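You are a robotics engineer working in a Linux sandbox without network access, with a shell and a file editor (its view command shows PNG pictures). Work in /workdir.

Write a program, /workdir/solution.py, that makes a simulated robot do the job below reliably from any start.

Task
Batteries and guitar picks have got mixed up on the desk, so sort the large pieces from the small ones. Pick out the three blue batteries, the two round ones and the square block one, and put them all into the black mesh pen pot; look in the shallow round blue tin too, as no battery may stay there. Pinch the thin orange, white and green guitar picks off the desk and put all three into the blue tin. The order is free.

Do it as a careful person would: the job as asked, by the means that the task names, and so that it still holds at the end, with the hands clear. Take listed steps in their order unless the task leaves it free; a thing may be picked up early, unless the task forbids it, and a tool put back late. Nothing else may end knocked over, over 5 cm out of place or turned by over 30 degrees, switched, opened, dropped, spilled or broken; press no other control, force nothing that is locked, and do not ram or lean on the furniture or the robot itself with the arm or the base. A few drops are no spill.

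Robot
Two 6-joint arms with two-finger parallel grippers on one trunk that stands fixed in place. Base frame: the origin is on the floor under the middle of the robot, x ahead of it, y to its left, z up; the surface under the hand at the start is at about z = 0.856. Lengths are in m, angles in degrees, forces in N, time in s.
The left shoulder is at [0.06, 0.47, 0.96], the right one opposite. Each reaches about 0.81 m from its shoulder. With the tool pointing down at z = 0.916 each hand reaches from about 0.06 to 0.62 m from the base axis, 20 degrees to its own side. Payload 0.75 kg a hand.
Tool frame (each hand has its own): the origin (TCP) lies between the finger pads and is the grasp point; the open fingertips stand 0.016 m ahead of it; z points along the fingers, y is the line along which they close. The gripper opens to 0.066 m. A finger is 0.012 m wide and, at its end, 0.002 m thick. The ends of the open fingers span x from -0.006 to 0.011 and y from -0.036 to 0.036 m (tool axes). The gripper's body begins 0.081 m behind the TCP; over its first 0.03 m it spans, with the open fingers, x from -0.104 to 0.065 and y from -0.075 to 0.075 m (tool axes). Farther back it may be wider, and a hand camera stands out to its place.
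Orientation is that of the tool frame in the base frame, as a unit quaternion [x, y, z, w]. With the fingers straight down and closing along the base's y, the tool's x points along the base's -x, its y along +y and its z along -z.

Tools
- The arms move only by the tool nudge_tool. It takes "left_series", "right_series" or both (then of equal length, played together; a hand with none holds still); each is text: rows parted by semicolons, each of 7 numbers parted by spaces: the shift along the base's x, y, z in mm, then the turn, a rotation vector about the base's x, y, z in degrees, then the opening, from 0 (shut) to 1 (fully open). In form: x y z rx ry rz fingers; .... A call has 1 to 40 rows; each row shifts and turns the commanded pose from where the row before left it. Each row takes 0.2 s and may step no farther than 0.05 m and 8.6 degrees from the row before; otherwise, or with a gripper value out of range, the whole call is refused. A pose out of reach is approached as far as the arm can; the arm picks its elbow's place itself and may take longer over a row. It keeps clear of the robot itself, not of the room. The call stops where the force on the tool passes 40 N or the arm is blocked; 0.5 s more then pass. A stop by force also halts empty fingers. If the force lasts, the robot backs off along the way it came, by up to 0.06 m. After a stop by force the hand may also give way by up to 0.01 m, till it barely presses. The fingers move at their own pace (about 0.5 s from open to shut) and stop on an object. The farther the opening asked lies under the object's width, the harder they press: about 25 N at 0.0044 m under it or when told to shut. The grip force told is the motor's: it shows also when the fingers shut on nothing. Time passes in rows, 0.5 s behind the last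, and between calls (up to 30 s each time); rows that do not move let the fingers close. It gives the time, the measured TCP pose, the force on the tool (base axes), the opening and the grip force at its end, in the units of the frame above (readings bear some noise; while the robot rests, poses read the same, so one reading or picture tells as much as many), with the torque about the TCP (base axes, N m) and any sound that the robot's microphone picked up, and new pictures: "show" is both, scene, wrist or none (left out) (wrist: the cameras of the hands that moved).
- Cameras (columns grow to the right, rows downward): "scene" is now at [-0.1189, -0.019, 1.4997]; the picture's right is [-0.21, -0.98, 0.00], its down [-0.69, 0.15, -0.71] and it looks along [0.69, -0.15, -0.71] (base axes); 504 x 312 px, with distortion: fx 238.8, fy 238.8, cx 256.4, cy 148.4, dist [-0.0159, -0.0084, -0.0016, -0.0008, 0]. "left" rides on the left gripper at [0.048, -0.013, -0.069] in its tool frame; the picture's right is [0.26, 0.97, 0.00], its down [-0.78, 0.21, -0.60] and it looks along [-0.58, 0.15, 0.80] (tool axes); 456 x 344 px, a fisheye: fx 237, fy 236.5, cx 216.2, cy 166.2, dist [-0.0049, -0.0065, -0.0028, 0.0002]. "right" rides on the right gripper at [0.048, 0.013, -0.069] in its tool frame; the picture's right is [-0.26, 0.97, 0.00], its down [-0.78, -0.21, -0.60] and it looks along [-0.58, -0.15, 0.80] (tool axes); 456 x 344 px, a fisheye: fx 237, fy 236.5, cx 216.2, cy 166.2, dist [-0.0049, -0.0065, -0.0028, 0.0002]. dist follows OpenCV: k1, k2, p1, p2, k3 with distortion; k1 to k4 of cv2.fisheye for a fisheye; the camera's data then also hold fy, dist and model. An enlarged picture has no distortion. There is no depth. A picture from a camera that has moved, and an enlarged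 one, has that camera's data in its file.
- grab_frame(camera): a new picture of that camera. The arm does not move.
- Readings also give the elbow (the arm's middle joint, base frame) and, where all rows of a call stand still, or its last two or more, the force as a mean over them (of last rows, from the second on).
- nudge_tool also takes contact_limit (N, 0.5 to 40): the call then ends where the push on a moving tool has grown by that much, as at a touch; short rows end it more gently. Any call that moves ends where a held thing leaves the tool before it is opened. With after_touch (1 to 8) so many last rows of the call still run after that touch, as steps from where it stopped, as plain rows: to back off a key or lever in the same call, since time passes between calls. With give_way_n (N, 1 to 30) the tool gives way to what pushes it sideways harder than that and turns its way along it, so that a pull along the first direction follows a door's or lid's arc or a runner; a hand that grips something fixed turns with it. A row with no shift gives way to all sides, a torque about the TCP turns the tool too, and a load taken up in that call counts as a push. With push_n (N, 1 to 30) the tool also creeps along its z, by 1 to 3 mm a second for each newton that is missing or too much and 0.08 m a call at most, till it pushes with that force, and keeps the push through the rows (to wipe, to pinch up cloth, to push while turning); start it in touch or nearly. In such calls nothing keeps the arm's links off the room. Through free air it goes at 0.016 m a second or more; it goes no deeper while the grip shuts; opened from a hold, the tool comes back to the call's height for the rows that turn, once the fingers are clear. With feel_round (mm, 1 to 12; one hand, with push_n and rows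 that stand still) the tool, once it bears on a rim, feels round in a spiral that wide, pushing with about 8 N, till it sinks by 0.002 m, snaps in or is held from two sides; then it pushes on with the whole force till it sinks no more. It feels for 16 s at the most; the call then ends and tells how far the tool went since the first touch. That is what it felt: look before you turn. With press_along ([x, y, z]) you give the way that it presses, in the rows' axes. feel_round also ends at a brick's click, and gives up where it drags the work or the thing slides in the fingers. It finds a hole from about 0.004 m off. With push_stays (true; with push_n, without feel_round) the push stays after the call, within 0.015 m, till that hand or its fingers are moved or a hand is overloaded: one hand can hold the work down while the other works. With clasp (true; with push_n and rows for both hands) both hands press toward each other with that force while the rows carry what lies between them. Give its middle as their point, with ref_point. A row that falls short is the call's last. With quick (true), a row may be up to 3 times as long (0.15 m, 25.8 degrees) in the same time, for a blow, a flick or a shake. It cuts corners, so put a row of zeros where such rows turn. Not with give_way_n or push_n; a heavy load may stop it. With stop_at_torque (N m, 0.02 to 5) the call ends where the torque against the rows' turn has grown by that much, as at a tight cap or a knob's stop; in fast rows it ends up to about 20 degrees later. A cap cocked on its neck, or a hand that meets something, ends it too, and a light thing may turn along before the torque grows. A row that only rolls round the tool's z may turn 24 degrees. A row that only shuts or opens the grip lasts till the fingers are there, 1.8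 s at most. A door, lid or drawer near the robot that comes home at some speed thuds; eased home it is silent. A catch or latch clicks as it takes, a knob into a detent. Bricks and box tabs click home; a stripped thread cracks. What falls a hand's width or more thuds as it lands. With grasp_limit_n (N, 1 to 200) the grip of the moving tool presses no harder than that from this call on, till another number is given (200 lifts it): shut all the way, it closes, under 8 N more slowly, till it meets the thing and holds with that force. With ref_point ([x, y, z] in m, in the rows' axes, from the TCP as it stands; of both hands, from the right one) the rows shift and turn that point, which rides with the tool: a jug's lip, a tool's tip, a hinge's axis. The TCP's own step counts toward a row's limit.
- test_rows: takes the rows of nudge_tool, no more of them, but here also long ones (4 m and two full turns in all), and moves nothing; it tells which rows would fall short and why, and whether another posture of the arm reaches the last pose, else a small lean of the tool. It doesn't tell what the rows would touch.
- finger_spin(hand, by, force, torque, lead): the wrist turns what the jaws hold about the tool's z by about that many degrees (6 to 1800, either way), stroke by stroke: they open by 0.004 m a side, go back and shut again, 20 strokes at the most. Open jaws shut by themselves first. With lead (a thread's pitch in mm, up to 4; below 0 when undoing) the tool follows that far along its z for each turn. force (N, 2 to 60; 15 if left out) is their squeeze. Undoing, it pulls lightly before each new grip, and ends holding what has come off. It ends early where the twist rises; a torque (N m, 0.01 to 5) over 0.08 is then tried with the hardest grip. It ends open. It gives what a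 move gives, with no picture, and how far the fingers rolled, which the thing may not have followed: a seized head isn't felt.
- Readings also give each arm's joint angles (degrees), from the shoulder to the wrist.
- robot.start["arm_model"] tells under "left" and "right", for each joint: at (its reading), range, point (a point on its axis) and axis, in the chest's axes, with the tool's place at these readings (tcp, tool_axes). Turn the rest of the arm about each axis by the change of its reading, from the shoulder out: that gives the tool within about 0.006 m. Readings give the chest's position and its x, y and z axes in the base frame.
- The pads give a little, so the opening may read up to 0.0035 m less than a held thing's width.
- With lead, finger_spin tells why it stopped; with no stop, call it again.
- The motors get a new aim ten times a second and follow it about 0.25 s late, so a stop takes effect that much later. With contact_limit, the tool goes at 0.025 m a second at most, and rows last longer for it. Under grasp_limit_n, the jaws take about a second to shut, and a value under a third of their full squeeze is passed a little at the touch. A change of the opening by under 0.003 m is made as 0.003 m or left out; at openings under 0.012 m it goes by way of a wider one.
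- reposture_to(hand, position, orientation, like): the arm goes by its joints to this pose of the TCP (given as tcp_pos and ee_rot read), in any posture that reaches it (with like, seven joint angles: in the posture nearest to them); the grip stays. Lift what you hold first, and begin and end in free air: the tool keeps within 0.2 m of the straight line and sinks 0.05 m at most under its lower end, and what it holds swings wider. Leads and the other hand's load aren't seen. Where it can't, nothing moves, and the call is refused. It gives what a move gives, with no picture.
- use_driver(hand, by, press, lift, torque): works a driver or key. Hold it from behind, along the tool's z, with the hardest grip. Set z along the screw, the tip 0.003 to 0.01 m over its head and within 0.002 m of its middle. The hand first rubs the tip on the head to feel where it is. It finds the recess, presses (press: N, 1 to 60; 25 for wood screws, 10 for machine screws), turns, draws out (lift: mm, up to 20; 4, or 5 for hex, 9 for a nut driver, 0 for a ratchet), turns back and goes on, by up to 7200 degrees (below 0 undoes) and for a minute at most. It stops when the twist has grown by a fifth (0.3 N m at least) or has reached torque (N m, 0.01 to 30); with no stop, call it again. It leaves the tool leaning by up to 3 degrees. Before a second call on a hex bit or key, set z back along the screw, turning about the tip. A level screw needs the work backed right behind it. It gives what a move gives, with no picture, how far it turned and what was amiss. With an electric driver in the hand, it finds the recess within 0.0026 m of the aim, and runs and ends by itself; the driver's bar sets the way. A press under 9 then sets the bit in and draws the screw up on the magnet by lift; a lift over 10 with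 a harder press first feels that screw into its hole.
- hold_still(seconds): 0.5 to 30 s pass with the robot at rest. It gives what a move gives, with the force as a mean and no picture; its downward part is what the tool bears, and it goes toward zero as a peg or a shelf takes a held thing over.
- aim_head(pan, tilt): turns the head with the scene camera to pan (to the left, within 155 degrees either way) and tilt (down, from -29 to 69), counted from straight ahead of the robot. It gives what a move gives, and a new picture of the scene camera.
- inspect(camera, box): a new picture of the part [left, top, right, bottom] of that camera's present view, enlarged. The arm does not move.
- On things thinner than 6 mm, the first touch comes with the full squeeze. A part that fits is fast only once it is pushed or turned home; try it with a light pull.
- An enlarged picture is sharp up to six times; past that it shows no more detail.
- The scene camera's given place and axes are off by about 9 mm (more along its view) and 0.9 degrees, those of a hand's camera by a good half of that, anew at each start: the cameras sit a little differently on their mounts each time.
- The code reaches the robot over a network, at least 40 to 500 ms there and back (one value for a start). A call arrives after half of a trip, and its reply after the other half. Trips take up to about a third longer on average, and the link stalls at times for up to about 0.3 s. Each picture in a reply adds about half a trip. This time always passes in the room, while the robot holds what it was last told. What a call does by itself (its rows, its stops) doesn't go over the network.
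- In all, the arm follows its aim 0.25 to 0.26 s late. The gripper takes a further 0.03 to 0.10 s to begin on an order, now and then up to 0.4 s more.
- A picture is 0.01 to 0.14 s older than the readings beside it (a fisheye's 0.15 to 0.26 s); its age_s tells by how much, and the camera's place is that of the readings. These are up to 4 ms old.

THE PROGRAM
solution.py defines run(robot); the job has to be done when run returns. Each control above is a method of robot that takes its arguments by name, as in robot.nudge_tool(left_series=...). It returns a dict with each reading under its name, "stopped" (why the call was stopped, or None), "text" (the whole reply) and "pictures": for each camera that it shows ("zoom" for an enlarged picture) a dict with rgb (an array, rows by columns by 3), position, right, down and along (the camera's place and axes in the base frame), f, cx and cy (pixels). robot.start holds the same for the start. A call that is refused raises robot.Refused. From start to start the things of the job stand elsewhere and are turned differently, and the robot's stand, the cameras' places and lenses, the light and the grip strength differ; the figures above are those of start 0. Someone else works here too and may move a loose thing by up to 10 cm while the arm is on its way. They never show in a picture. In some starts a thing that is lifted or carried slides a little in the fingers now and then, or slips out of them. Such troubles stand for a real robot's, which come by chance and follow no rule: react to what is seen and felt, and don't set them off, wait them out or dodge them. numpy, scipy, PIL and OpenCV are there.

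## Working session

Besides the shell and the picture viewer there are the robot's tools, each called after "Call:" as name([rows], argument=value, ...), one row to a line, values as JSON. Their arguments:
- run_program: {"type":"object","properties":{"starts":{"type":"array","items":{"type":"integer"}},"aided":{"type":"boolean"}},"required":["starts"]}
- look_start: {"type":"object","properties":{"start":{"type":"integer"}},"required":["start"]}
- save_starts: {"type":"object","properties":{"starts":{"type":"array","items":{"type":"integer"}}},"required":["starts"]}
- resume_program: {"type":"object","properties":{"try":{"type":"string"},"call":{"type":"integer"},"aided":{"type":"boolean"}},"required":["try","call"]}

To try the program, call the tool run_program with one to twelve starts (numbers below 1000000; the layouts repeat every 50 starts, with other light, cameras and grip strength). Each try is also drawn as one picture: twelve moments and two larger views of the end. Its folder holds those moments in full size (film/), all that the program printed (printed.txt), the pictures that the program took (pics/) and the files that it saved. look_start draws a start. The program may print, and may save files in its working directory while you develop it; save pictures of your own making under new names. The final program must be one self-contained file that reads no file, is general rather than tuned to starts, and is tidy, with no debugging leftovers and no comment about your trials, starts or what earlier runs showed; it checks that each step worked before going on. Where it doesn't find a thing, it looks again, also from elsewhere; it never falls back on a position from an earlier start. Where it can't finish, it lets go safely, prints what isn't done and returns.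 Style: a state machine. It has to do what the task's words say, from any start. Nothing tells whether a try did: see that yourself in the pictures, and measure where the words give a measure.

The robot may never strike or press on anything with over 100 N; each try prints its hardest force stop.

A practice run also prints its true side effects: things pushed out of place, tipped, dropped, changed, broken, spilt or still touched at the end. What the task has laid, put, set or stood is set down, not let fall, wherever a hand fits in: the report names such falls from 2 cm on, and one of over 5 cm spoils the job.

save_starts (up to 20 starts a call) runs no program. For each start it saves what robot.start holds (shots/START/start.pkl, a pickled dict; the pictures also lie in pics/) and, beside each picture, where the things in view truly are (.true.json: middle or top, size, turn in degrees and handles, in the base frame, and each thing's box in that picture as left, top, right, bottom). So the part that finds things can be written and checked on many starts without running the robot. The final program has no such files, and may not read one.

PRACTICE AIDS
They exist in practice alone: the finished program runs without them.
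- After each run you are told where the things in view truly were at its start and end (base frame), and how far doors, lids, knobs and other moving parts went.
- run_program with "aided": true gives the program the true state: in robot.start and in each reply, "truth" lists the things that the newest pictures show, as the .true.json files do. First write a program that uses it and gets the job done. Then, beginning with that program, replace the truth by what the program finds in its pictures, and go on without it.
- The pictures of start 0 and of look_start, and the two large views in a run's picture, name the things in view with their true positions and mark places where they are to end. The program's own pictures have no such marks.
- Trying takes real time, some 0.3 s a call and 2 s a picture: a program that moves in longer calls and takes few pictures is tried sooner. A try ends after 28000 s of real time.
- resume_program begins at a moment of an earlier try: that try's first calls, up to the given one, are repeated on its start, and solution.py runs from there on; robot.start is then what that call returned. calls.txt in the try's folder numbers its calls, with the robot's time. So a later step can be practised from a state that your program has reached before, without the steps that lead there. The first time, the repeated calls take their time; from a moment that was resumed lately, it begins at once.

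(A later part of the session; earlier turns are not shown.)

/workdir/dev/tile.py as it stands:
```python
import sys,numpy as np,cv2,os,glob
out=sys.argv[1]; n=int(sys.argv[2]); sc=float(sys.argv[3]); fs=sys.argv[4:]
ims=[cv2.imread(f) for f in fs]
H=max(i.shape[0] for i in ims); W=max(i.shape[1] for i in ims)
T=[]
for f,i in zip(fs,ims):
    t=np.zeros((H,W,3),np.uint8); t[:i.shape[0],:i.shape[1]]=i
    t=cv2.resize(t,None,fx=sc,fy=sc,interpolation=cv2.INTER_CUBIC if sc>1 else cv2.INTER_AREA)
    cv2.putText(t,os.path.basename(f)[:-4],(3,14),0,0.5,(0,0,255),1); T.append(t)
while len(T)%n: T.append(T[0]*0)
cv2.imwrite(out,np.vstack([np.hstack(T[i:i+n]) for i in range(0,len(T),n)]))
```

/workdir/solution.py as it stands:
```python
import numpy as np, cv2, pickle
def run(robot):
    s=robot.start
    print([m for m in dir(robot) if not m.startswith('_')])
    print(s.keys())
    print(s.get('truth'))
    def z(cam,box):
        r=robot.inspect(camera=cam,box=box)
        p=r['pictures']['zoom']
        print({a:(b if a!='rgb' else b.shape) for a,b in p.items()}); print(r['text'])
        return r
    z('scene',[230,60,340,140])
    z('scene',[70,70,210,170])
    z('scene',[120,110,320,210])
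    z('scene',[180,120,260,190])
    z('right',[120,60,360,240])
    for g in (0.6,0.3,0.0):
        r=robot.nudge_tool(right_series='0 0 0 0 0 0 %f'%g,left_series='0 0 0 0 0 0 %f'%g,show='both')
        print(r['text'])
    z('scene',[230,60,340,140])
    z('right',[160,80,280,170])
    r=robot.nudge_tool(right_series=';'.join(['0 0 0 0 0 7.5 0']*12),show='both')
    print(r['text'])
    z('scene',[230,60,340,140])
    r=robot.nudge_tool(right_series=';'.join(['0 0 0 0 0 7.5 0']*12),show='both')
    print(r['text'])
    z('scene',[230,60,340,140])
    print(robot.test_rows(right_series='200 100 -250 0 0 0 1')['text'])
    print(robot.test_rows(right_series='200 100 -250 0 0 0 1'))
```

View /workdir/dev/t.png

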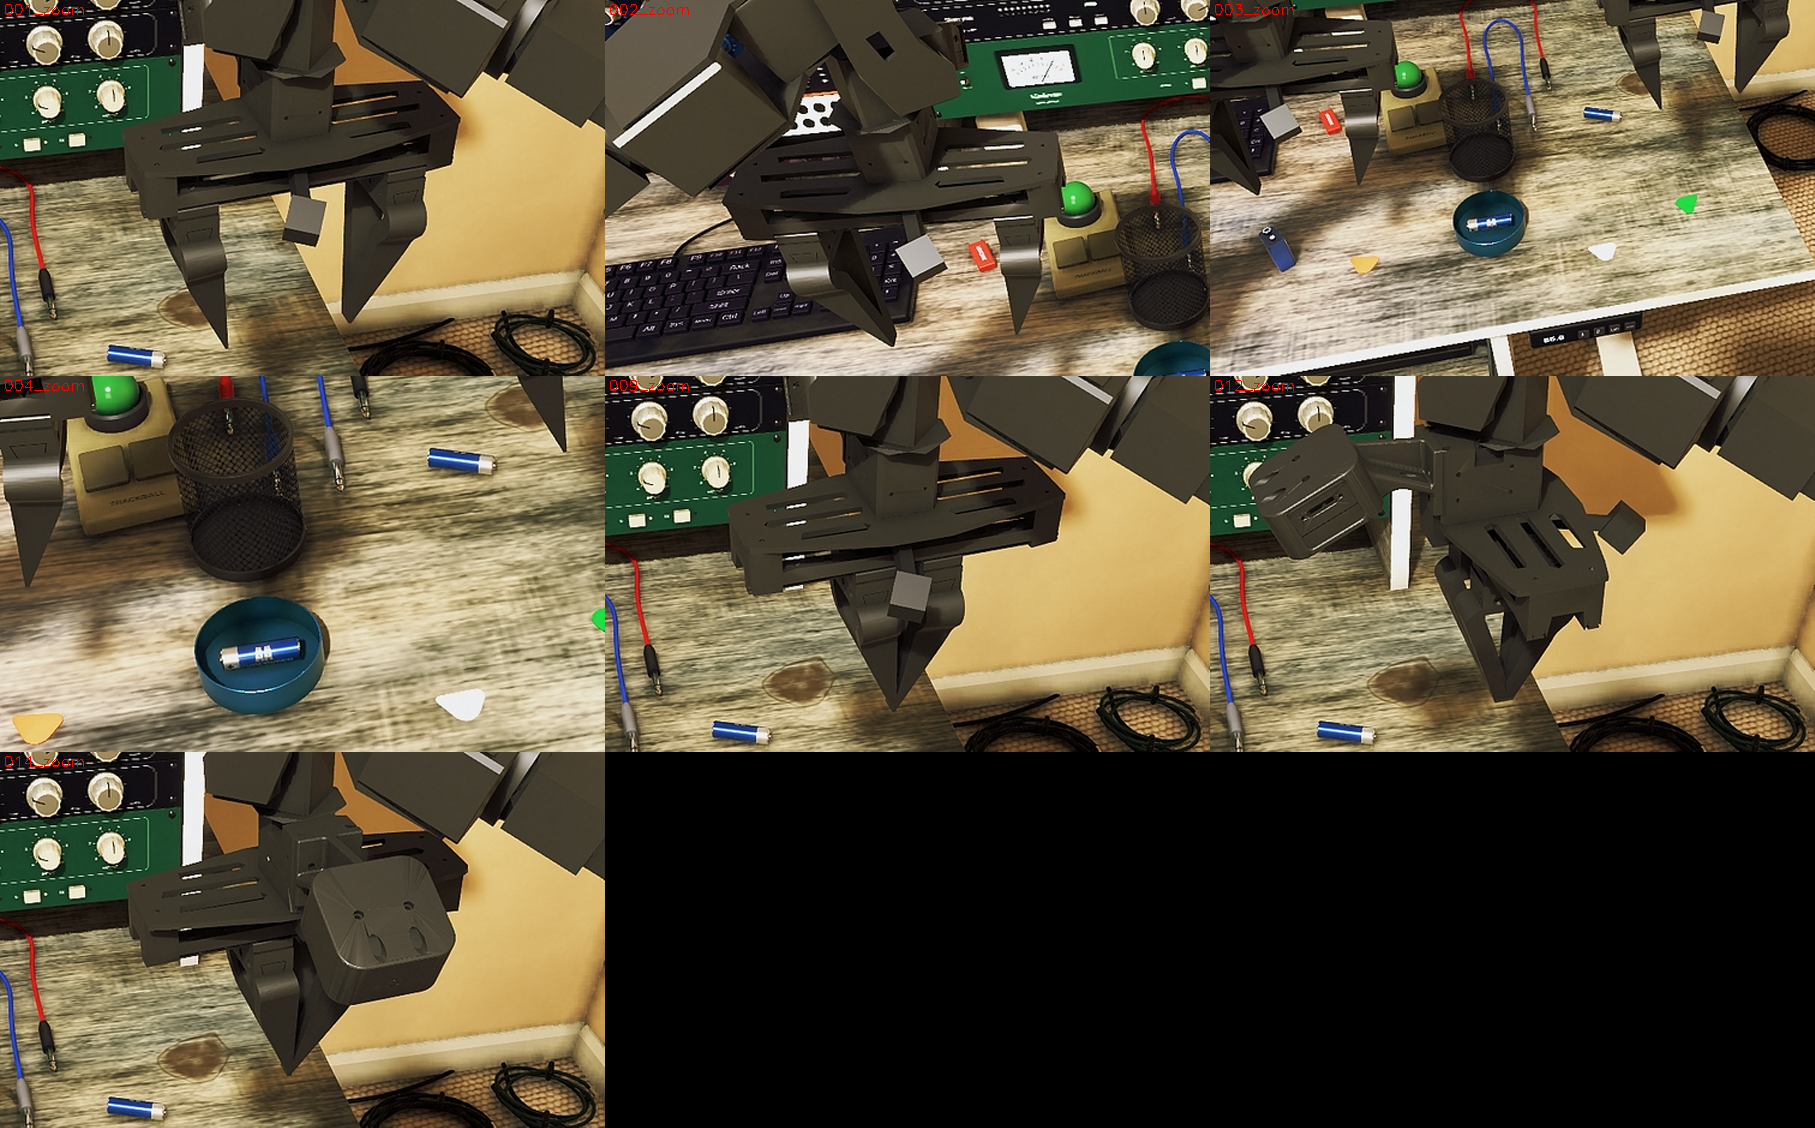

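View /workdir/dev/t2.png

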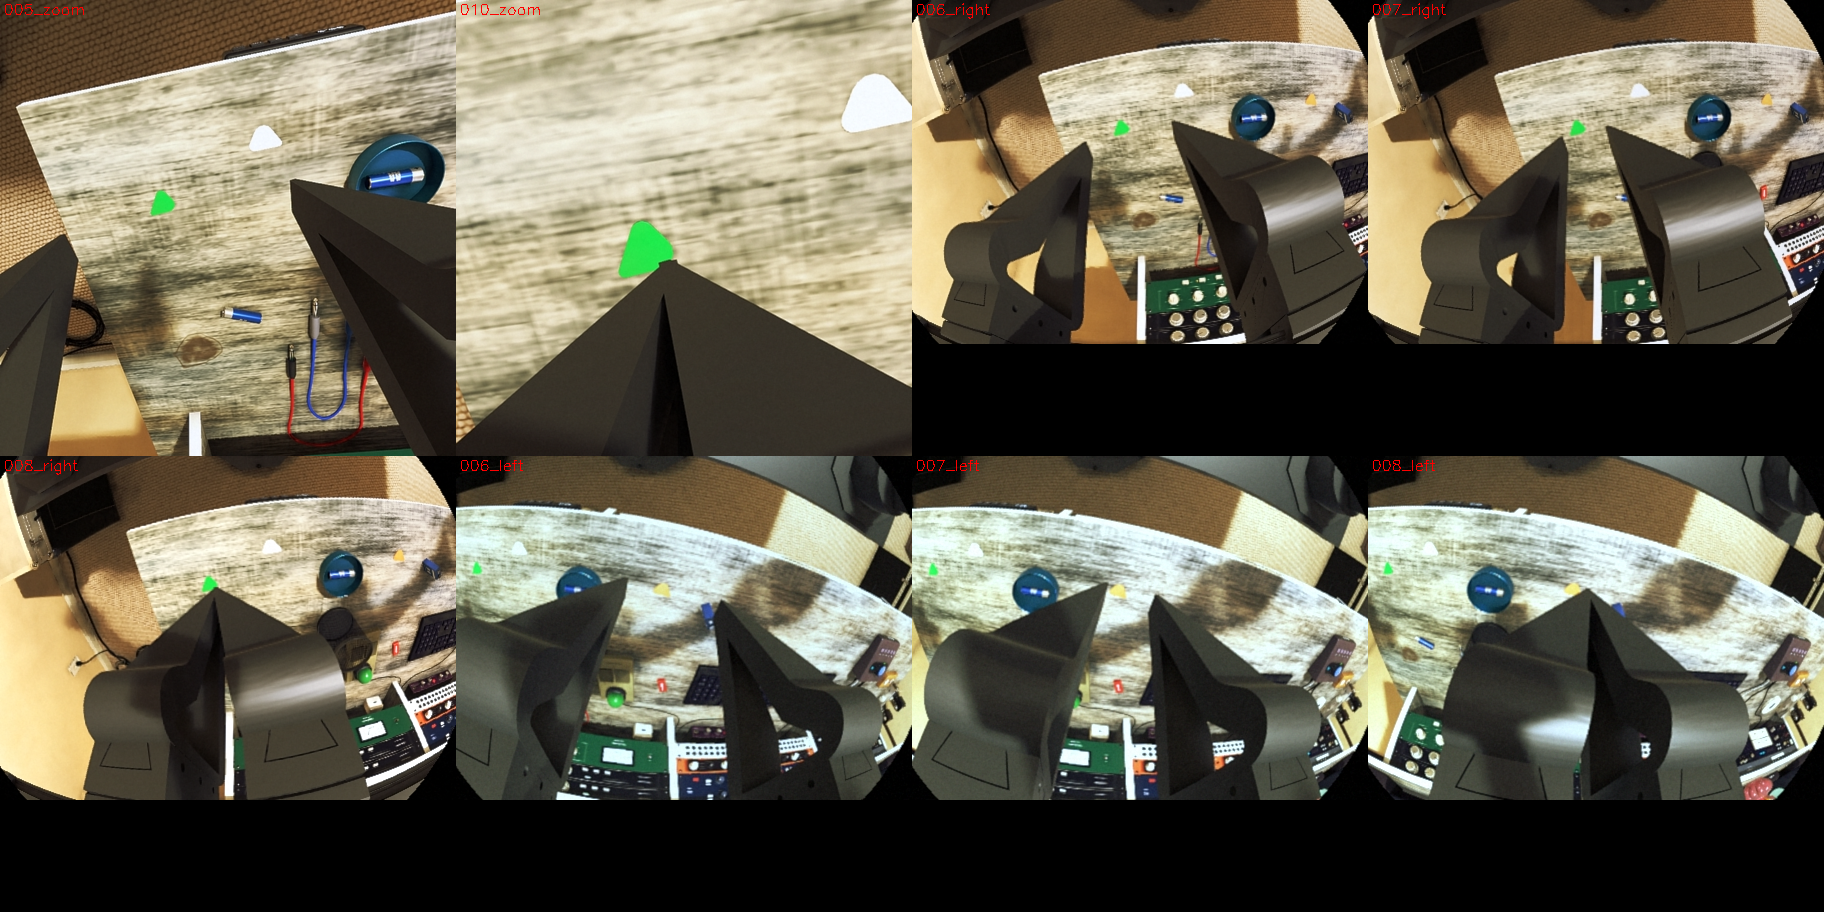

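```bash
cd /workdir; cat > dev/base.py <<'E'
import numpy as np, cv2, pickle, math
from scipy.spatial.transform import Rotation as Rot
DESK=0.856
SH={'left':np.array([0.06,0.47,0.96]),'right':np.array([0.06,-0.47,0.96])}
DOWN=np.array([[-1.,0,0],[0,1,0],[0,0,-1]])
def rv(v): return Rot.from_rotvec(v).as_matrix()
def tool_rot(yaw,lean=0.0,lean_az=None):
    R=rv([0,0,math.radians(yaw)])@DOWN
    az=math.radians(yaw if lean_az is None else lean_az)
    return rv(math.radians(lean)*np.array([math.sin(az),-math.cos(az),0]))@R
class Bot:
    def __init__(s,robot):
        s.r=robot; s.last=robot.start; s.grip={'left':1.0,'right':1.0}; s.log=[]
    def keep(s,r,tag=''):
        if 'left_tcp_pos' in r: s.last=r
        d={k:v for k,v in s.last.items() if k not in('pictures','truth')}
        d['pictures']=r['pictures']; d['truth']=r.get('truth'); d['tag']=tag
        s.log.append(d); return r
    def pose(s,h): return np.array(s.last[h+'_tcp_pos']),Rot.from_quat(s.last[h+'_ee_rot']).as_matrix()
    def rows(s,h,dp,dr,g,step=0.03,n=None,hold=0):
        n=n or max(1,int(math.ceil(max(np.linalg.norm(dp)/step,np.linalg.norm(dr)/math.radians(7)))))
        row=' '.join('%.3f'%v for v in list(dp*1000/n)+list(np.degrees(dr)/n)+[g])
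        return [row]*n+['0 0 0 0 0 0 %.3f'%g]*hold
    def go(s,h,p=None,R=None,g=None,step=0.03,hold=0,tag='',**kw):
        p0,R0=s.pose(h)
        if g is not None: s.grip[h]=g
        dp=np.zeros(3) if p is None else np.array(p)-p0
        dr=np.zeros(3) if R is None else Rot.from_matrix(R@R0.T).as_rotvec()
        return s.by(h,dp,dr,step=step,hold=hold,tag=tag,**kw)
    def by(s,h,dp,dr=(0,0,0),g=None,step=0.03,hold=0,tag='',n=None,**kw):
        if g is not None: s.grip[h]=g
        r=s.keep(s.r.nudge_tool(**{h+'_series':';'.join(s.rows(h,np.array(dp,float),np.array(dr,float),s.grip[h],step,n,hold))},**kw),tag)
        p,R=s.pose(h)
        print('%s t=%.1f %s p=%s z=%s y=%s F=%s w=%.4f gf=%.1f stop=%s'%(tag,r['time'],h,np.round(p,4),np.round(R[:,2],3),np.round(R[:,1],3),r[h+'_force'],r[h+'_gripper_width'],r[h+'_gripper_force'],r['stopped']))
        return r
    def zoom(s,cam,box,tag=''):
        return s.keep(s.r.inspect(camera=cam,box=[float(b) for b in box]),tag)['pictures']['zoom']
    def save(s): pickle.dump(s.log,open('log.pkl','wb'))
def proj_raw(c,P):
    d=np.atleast_2d(P)-c['position']
    x,y,z=d@c['right'],d@c['down'],d@c['along']
    return np.stack([c['cx']+c['f']*x/z,c['cy']+c['f']*y/z],1)
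E
cat > dev/e1.py <<'E'
def run(robot):
    b=Bot(robot); b.keep(robot.start,'start')
    b.go('left',[0.35,0.47,1.14],tool_rot(0))
    b.go('right',[0.35,-0.47,1.14],tool_rot(0))
    r=b.keep(robot.aim_head(pan=0,tilt=45),'head'); c=r['pictures']['scene']
    print(r['text']); print(r['truth'])
    uv=proj_raw(c,np.array([[x,y,DESK] for x in (0.28,0.72) for y in (-0.42,0.36)]))
    print(uv)
    lo,hi=uv.min(0),uv.max(0)
    W,H=100,62
    for v in np.linspace(lo[1],hi[1]-H,2):
        for u in np.linspace(lo[0],hi[0]-W,3):
            b.zoom('scene',[u,v,u+W,v+H],'survey')
    h='right'
    b.go(h,[0.42,-0.235,1.03],tool_rot(20),show='wrist',tag='h')
    b.zoom(h,[60,0,380,300],'h')
    b.go(h,[0.42,-0.235,0.96],tool_rot(20),show='wrist',tag='h')
    b.zoom(h,[60,0,380,300],'h')
    b.go(h,[0.42,-0.235,0.91],tool_rot(20),show='wrist',tag='h')
    b.zoom(h,[60,0,380,300],'h')
    b.zoom(h,[120,60,320,220],'h')
    for d in ([.002,0,0],[.002,0,0],[.002,0,0],[-.002,0,0],[-.002,0,0],[-.002,0,0],[0,.002,0],[0,.002,0],[0,.002,0],[0,-.002,0],[0,-.002,0],[0,-.002,0],[0,0,.002],[0,0,.002],[0,0,-.002],[0,0,-.002]):
        b.by(h,d,show='wrist',tag='small')
    for yaw,lean in ((60,0),(-20,0),(40,25),(100,0)):
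        b.go(h,[0.42,-0.235,0.92],tool_rot(yaw,lean),show='wrist',tag='rot')
    b.go(h,[0.43,-0.03,0.95],tool_rot(50,15),show='wrist',tag='far')
    b.go(h,[0.38,-0.12,0.93],tool_rot(30,0),show='wrist',tag='far')
    b.go(h,[0.56,-0.16,0.93],tool_rot(30,20),show='wrist',tag='far')
    b.go(h,[0.35,-0.2,1.1],tool_rot(0,0),show='wrist',tag='far')
    # gripper shape: tool axis square to the line of sight
    P=np.array([0.33,-0.12,1.08]); los=P-c['position']; los/=np.linalg.norm(los)
    z=np.array([0,0,-1.])-los*(-los[2]); z/=np.linalg.norm(z)
    z=np.array([0.0,1,0]); z-=los*(z@los); z/=np.linalg.norm(z)
    for name,g in (('front',0.21),('side',0.21)):
        if name=='front': x=-los; y=np.cross(z,x)
        else: y=los; x=np.cross(y,z)
        R=np.stack([x,y,z],1)
        b.go(h,P,R,g=g,tag=name); b.go(h,P,R,tag=name,show='wrist')
        u,v=proj_raw(c,P-0.055*z)[0]
        b.zoom('scene',[u-60,v-45,u+60,v+45],name)
        u,v=proj_raw(c,P-0.025*z)[0]
        b.zoom('scene',[u-42,v-26,u+42,v+26],name)
    b.save()
E
cat dev/base.py dev/e1.py > solution.py
```

```text
(no output)
```

Call:
run_program(starts=[0], aided=true)

```text
start 0: the program ran to its end; ended at 58 s after 48 calls; force stops 0; side effects: none; picture: runs/004_start0/film.png
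truly, at the start (base frame, m): aa battery middle [0.43, 0.0, 0.867], turned -90.0 degrees; pen pot middle [0.545, 0.0, 0.905], turned -90.0 degrees; aa battery middle [0.591, -0.163, 0.863], turned 68.0 degrees; block battery middle [0.429, 0.226, 0.88], turned 32.0 degrees; guitar pick middle [0.41, 0.142, 0.857], turned 144.0 degrees; pick tin middle [0.43, 0.0, 0.867], turned -90.0 degrees; guitar pick middle [0.374, -0.119, 0.857], turned 153.0 degrees; guitar pick middle [0.423, -0.235, 0.857], turned 34.0 degrees; patch cable plug middle [0.613, -0.07, 0.862], turned 180.0 degrees; left click button middle [0.621, 0.097, 0.876], slid to -0.0 (shut 0.0, open 0.001); right click button middle [0.626, 0.061, 0.876], slid to -0.0 (shut 0.0, open 0.001)
truly, at the end (base frame, m): aa battery middle [0.43, 0.0, 0.867], turned -90.0 degrees; pen pot middle [0.545, 0.0, 0.905], turned -90.0 degrees; aa battery middle [0.591, -0.163, 0.863], turned 68.0 degrees; block battery middle [0.429, 0.226, 0.88], turned 32.0 degrees; guitar pick middle [0.41, 0.142, 0.857], turned 144.0 degrees; pick tin middle [0.43, 0.0, 0.867], turned -90.0 degrees; guitar pick middle [0.374, -0.119, 0.857], turned 153.0 degrees; guitar pick middle [0.423, -0.235, 0.857], turned 34.0 degrees; patch cable plug middle [0.613, -0.07, 0.862], turned 180.0 degrees; right Ctrl key middle [0.591, 0.419, 0.873], slid to -0.0 (shut 0.0, open 0.003); Space key middle [0.587, 0.56, 0.873], slid to -0.0 (shut 0.0, open 0.003); patch cable plug middle [0.613, -0.025, 0.862], turned -180.0 degrees; right Shift key middle [0.609, 0.434, 0.873], slid to -0.0 (shut 0.0, open 0.003); Right key middle [0.592, 0.355, 0.873], slid to -0.0 (shut 0.0, open 0.003); Up key middle [0.611, 0.374, 0.873], slid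 to -0.0 (shut 0.0, open 0.003); Enter key middle [0.628, 0.429, 0.873], slid to -0.0 (shut 0.0, open 0.003)
truly, parts that move: left click button slides from 0 (shut) to 1 (open) mm: -0 at the start, -0 to -0 on the way, -0 at the end; right click button slides from 0 (shut) to 1 (open) mm: -0 at the start, -0 to -0 on the way, -0 at the end; Sys key slides from 0 (shut) to 3 (open) mm: -0 at the start, -0 to -0 on the way, -0 at the end; right Alt key slides from 0 (shut) to 3 (open) mm: -0 at the start, -0 to -0 on the way, -0 at the end; Menu key slides from 0 (shut) to 3 (open) mm: -0 at the start, -0 to -0 on the way, -0 at the end; right Ctrl key slides from 0 (shut) to 3 (open) mm: -0 at the start, -0 to -0 on the way, -0 at the end; Space key slides from 0 (shut) to 3 (open) mm: -0 at the start, -0 to -0 on the way, -0 at the end; slash key slides from 0 (shut) to 3 (open) mm: -0 at the start, -0 to -0 on the way, -0 at the end
-0.01 -0.01 -1.  ] y=[-0.343  0.939 -0.006] F=[2.9, 3.2, 2.1] w=0.0661 gf=0.0 stop=None
small t=25.4 right p=[ 0.4193 -0.234   0.903 ] z=[-0.01 -0.01 -1.  ] y=[-0.343  0.939 -0.006] F=[6.4, 5.2, 3.2] w=0.0661 gf=0.0 stop=None
small t=26.4 right p=[ 0.4192 -0.2341  0.9029] z=[-0.01 -0.01 -1.  ] y=[-0.343  0.939 -0.006] F=[1.2, 1.8, -0.5] w=0.0661 gf=0.0 stop=None
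small t=27.3 right p=[ 0.4184 -0.2346  0.9029] z=[-0.014 -0.015 -1.   ] y=[-0.343  0.939 -0.009] F=[-1.3, -0.2, -2.5] w=0.0661 gf=0.1 stop=None
small t=28.2 right p=[ 0.418  -0.2351  0.9031] z=[-0.015 -0.017 -1.   ] y=[-0.345  0.939 -0.011] F=[-5.9, -2.8, -3.7] w=0.0661 gf=0.2 stop=None
small t=29.1 right p=[ 0.4184 -0.2349  0.9031] z=[-0.016 -0.015 -1.   ] y=[-0.345  0.939 -0.009] F=[3.7, 1.6, 3.3] w=0.0661 gf=0.0 stop=None
rot t=31.0 right p=[ 0.4194 -0.2369  0.9081] z=[-0.033 -0.007 -0.999] y=[-0.86   0.51   0.025] F=[-2.6, -1.7, -8.5] w=0.0661 gf=0.0 stop=None
rot t=34.2 right p=[ 0.4207 -0.2351  0.92  ] z=[ 0.    -0.059 -0.998] y=[ 0.327  0.943 -0.055] F=[-2.9, -2.3, -8.8] w=0.0661 gf=0.2 stop=None
rot t=36.9 right p=[ 0.4211 -0.232   0.9229] z=[ 0.286  0.291 -0.913] y=[-0.648  0.761  0.04 ] F=[14.6, 9.2, -2.2] w=0.0661 gf=0.0 stop=None
rot t=39.7 right p=[ 0.4196 -0.2379  0.9315] z=[-0.016  0.04  -0.999] y=[-0.986 -0.165  0.009] F=[-14.1, -9.3, -2.2] w=0.0661 gf=0.0 stop=None
far t=42.1 right p=[ 0.4291 -0.0288  0.9468] z=[ 0.164  0.183 -0.969] y=[-0.772  0.636 -0.011] F=[-16.3, -19.8, -5.9] w=0.0661 gf=0.0 stop=None
far t=43.7 right p=[ 0.3827 -0.118   0.9165] z=[-0.007 -0.027 -1.   ] y=[-0.507  0.861 -0.019] F=[14.0, 15.3, -2.3] w=0.0661 gf=0.1 stop=None
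far t=45.8 right p=[ 0.5531 -0.1621  0.9429] z=[ 0.297  0.186 -0.937] y=[-0.494  0.869  0.016] F=[-17.3, -11.5, -1.3] w=0.0661 gf=0.0 stop=None
far t=48.4 right p=[ 0.361  -0.1965  1.0875] z=[-0.006 -0.03  -1.   ] y=[-0.006  1.    -0.03 ] F=[1.3, 0.5, -8.4] w=0.0661 gf=0.0 stop=None
front t=51.9 right p=[ 0.3284 -0.1191  1.0877] z=[ 0.177  0.971 -0.158] y=[ 0.697 -0.01   0.717] F=[13.5, 7.0, -1.2] w=0.0136 gf=0.0 stop=None
front t=52.7 right p=[ 0.3268 -0.1211  1.0923] z=[ 0.153  0.982 -0.112] y=[ 0.672 -0.02   0.741] F=[0.2, 2.3, 6.8] w=0.0136 gf=0.0 stop=None
side t=56.5 right p=[ 0.3297 -0.1211  1.0806] z=[ 0.154  0.979 -0.13 ] y=[ 0.722 -0.202 -0.662] F=[1.2, 1.5, 5.3] w=0.0136 gf=0.0 stop=None
side t=57.6 right p=[ 0.3278 -0.1199  1.0746] z=[ 0.134  0.981 -0.14 ] y=[ 0.703 -0.194 -0.684] F=[-11.7, -5.2, -1.4] w=0.0136 gf=0.1 stop=None
```

```bash
cd /workdir; ls runs/004_start0 runs/004_start0/pics | tr '\n' ' '; cut -c1-220 runs/004_start0/printed.txt | head -60;p=runs/004_start0/pics; python3 dev/tile.py dev/t.png 3 1.2 $p/00[4-9]_zoom.png; python3 dev/tile.py dev/t2.png 2 1.8 $(ls $p/*zoom.png | tail -4)
```

```text
runs/004_start0: calls.txt film film.png log.pkl pics printed.txt solution.py  runs/004_start0/pics: 000_left.json 000_left.png 000_right.json 000_right.png 000_scene.json 000_scene.png 004_scene.json 004_scene.png 005_zoom.json 005_zoom.png 006_zoom.json 006_zoom.png 007_zoom.json 007_zoom.png 008_zoom.json 008_zoom.png 009_zoom.json 009_zoom.png 010_zoom.json 010_zoom.png 011_right.json 011_right.png 012_zoom.json 012_zoom.png 013_right.json 013_right.png 015_zoom.json 015_zoom.png 016_right.json 016_right.png 017_zoom.json 017_zoom.png 018_zoom.json 018_zoom.png 019_right.json 019_right.png 020_right.json 020_right.png 021_right.json 021_right.png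 022_right.json 022_right.png 024_right.json 024_right.png 025_right.json 025_right.png 026_right.json 026_right.png 027_right.json 027_right.png 028_right.json 028_right.png 029_right.json 029_right.png 031_right.json 031_right.png 032_right.json 032_right.png 033_right.json 033_right.png 034_right.json 034_right.png 035_right.json 035_right.png 036_right.json 036_right.png 038_right.json 038_right.png 039_right.json 039_right.png 041_right.json 041_right.png 042_right.json 042_right.png 044_right.json 044_right.png 045_right.json 045_right.png 046_right.json 046_right.png 048_right.json 048_right.png 051_right.json 051_right.png 052_zoom.json 052_zoom.png 053_zoom.json 053_zoom.png 055_right.json 055_right.png 057_zoom.json 057_zoom.png 058_zoom.json 058_zoom.png  t=3.2 left p=[0.3478 0.47   1.1453] z=[ 0.    -0.014 -1.   ] y=[ 0.     1.    -0.014] F=[-12.6, -0.1, -11.7] w=0.0661 gf=0.1 stop=None
 t=5.8 right p=[ 0.3515 -0.4687  1.1383] z=[-0.018  0.008 -1.   ] y=[0.    1.    0.008] F=[5.6, 0.1, 2.3] w=0.0661 gf=0.0 stop=None
time: 7.1
left_tcp_pos: [0.3484, 0.4716, 1.1467]
left_ee_rot: [-0.001, 1.0, -0.007, 0.001]
left_force: [-9.7, -1.5, -8.6]
left_ft_torque: [0.04, -0.33, 0.05]
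left_gripper_width: 0.0661
left_gripper_force: 0.0
left_joint angles: [-0.8, -11.4, 0.0, 85.8, 0.8, 105.5, -0.6]
left_elbow: [0.0591, 0.4701, 1.2659]
right_tcp_pos: [0.3514, -0.4698, 1.1384]
right_ee_rot: [0.001, 1.0, 0.004, -0.009]
right_force: [5.2, 1.5, 1.4]
right_ft_torque: [-0.09, 0.28, -0.04]
right_gripper_width: 0.0661
right_gripper_force: 0.2
right_joint angles: [-0.3, -10.5, 0.0, 86.5, 0.5, 105.1, -0.1]
right_elbow: [0.064, -0.4701, 1.2661]
chest position: [0.0001, 0.0001, 0.96]
chest axes: [[1.0, 0.0, 0.0], [0.0, 1.0, 0.0], [0.0, 0.0, 1.0]]
head pan, tilt: [-0.1, 45.0]
[{'name': 'aa battery', 'centre': [0.43, 0.0, 0.867], 'size': [0.05, 0.014, 0.015], 'yaw': -90.0, 'tilt': 0, 'foot_top_z': [0.86, 0.874]}, {'name': 'pen pot', 'centre': [0.545, 0.0, 0.905], 'size': [0.08, 0.08, 0.098], '
[[392.41920906 205.16695725]
 [139.25693578 205.51185108]
 [351.83996309 117.41634651]
 [173.95314856 117.58670853]]
h t=10.9 right p=[ 0.4151 -0.2401  1.0329] z=[ 0.005  0.005 -1.   ] y=[-0.343  0.939  0.003] F=[-13.9, -8.9, -5.4] w=0.0661 gf=0.1 stop=None
h t=12.5 right p=[ 0.4215 -0.2321  0.9657] z=[ 0.018  0.013 -1.   ] y=[-0.345  0.939  0.006] F=[2.3, -0.1, 6.5] w=0.0661 gf=0.1 stop=None
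h t=13.8 right p=[ 0.4189 -0.2342  0.91  ] z=[ 0.001 -0.004 -1.   ] y=[-0.344  0.939 -0.004] F=[2.1, 1.4, 5.9] w=0.0661 gf=0.2 stop=None
small t=15.1 right p=[ 0.4182 -0.2348  0.9061] z=[-0.005 -0.007 -1.   ] y=[-0.345  0.939 -0.005] F=[-9.6, -5.5, 0.7] w=0.0661 gf=0.0 stop=None
small t=16.1 right p=[ 0.4187 -0.2348  0.9047] z=[-0.007 -0.007 -1.   ] y=[-0.344  0.939 -0.005] F=[-12.8, -8.3, -1.2] w=0.0661 gf=0.0 stop=None
small t=17.0 right p=[ 0.4219 -0.2349  0.9051] z=[-0.003 -0.007 -1.   ] y=[-0.344  0.939 -0.005] F=[-15.7, -8.5, -2.6] w=0.0661 gf=0.0 stop=None
small t=17.9 right p=[ 0.4221 -0.2348  0.9052] z=[-0.003 -0.007 -1.   ] y=[-0.344  0.939 -0.005] F=[-5.6, -2.6, 0.3] w=0.0661 gf=0.0 stop=None
small t=18.8 right p=[ 0.422  -0.2348  0.9051] z=[-0.005 -0.007 -1.   ] y=[-0.344  0.939 -0.005] F=[4.6, 3.7, 5.0] w=0.0661 gf=0.0 stop=None
small t=19.8 right p=[ 0.4202 -0.2359  0.9032] z=[-0.01  -0.012 -1.   ] y=[-0.343  0.939 -0.008] F=[7.8, 4.8, 3.6] w=0.0661 gf=0.1 stop=None
small t=20.7 right p=[ 0.4194 -0.2345  0.9028] z=[-0.01  -0.012 -1.   ] y=[-0.345  0.939 -0.008] F=[1.5, 0.3, 2.0] w=0.0661 gf=0.1 stop=None
small t=21.6 right p=[ 0.4184 -0.2331  0.9028] z=[-0.01  -0.012 -1.   ] y=[-0.345  0.939 -0.008] F=[-7.1, -4.7, -0.3] w=0.0661 gf=0.0 stop=None
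small t=22.5 right p=[ 0.4177 -0.2321  0.9032] z=[-0.01  -0.012 -1.   ] y=[-0.343  0.939 -0.008] F=[-11.9, -8.0, -2.7] w=0.0661 gf=0.1 stop=None
small t=23.6 right p=[ 0.4177 -0.2316  0.9034] z=[-0.01 -0.01 -1.  ] y=[-0.345  0.939 -0.006] F=[-6.7, -4.9, 0.4] w=0.0661 gf=0.1 stop=None
small t=24.6 right p=[ 0.4183 -0.2322  0.903 ] z=[-0.01 -0.01 -1.  ] y=[-0.343  0.939 -0.006] F=[2.9, 3.2, 2.1] w=0.0661 gf=0.0 stop=None
small t=25.4 right p=[ 0.4193 -0.234   0.903 ] z=[-0.01 -0.01 -1.  ] y=[-0.343  0.939 -0.006] F=[6.4, 5.2, 3.2] w=0.0661 gf=0.0 stop=None
small t=26.4 right p=[ 0.4192 -0.2341  0.9029] z=[-0.01 -0.01 -1.  ] y=[-0.343  0.939 -0.006] F=[1.2, 1.8, -0.5] w=0.0661 gf=0.0 stop=None
small t=27.3 right p=[ 0.4184 -0.2346  0.9029] z=[-0.014 -0.015 -1.   ] y=[-0.343  0.939 -0.009] F=[-1.3, -0.2, -2.5] w=0.0661 gf=0.1 stop=None
small t=28.2 right p=[ 0.418  -0.2351  0.9031] z=[-0.015 -0.017 -1.   ] y=[-0.345  0.939 -0.011] F=[-5.9, -2.8, -3.7] w=0.0661 gf=0.2 stop=None
small t=29.1 right p=[ 0.4184 -0.2349  0.9031] z=[-0.016 -0.015 -1.   ] y=[-0.345  0.939 -0.009] F=[3.7, 1.6, 3.3] w=0.0661 gf=0.0 stop=None
rot t=31.0 right p=[ 0.4194 -0.2369  0.9081] z=[-0.033 -0.007 -0.999] y=[-0.86   0.51   0.025] F=[-2.6, -1.7, -8.5] w=0.0661 gf=0.0 stop=None
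rot t=34.2 right p=[ 0.4207 -0.2351  0.92  ] z=[ 0.    -0.059 -0.998] y=[ 0.327  0.943 -0.055] F=[-2.9, -2.3, -8.8] w=0.0661 gf=0.2 stop=None
rot t=36.9 right p=[ 0.4211 -0.232   0.9229] z=[ 0.286  0.291 -0.913] y=[-0.648  0.761  0.04 ] F=[14.6, 9.2, -2.2] w=0.0661 gf=0.0 stop=None
rot t=39.7 right p=[ 0.4196 -0.2379  0.9315] z=[-0.016  0.04  -0.999] y=[-0.986 -0.165  0.009] F=[-14.1, -9.3, -2.2] w=0.0661 gf=0.0 stop=None
far t=42.1 right p=[ 0.4291 -0.0288  0.9468] z=[ 0.164  0.183 -0.969] y=[-0.772  0.636 -0.011] F=[-16.3, -19.8, -5.9] w=0.0661 gf=0.0 stop=None
far t=43.7 right p=[ 0.3827 -0.118   0.9165] z=[-0.007 -0.027 -1.   ] y=[-0.507  0.861 -0.019] F=[14.0, 15.3, -2.3] w=0.0661 gf=0.1 stop=None
far t=45.8 right p=[ 0.5531 -0.1621  0.9429] z=[ 0.297  0.186 -0.937] y=[-0.494  0.869  0.016] F=[-17.3, -11.5, -1.3] w=0.0661 gf=0.0 stop=None
far t=48.4 right p=[ 0.361  -0.1965  1.0875] z=[-0.006 -0.03  -1.   ] y=[-0.006  1.    -0.03 ] F=[1.3, 0.5, -8.4] w=0.0661 gf=0.0 stop=None
front t=51.9 right p=[ 0.3284 -0.1191  1.0877] z=[ 0.177  0.971 -0.158] y=[ 0.697 -0.01   0.717] F=[13.5, 7.0, -1.2] w=0.0136 gf=0.0 stop=None
front t=52.7 right p=[ 0.3268 -0.1211  1.0923] z=[ 0.153  0.982 -0.112] y=[ 0.672 -0.02   0.741] F=[0.2, 2.3, 6.8] w=0.0136 gf=0.0 stop=None
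side t=56.5 right p=[ 0.3297 -0.1211  1.0806] z=[ 0.154  0.979 -0.13 ] y=[ 0.722 -0.202 -0.662] F=[1.2, 1.5, 5.3] w=0.0136 gf=0.0 stop=None
side t=57.6 right p=[ 0.3278 -0.1199  1.0746] z=[ 0.134  0.981 -0.14 ] y=[ 0.703 -0.194 -0.684] F=[-11.7, -5.2, -1.4] w=0.0136 gf=0.1 stop=None
```

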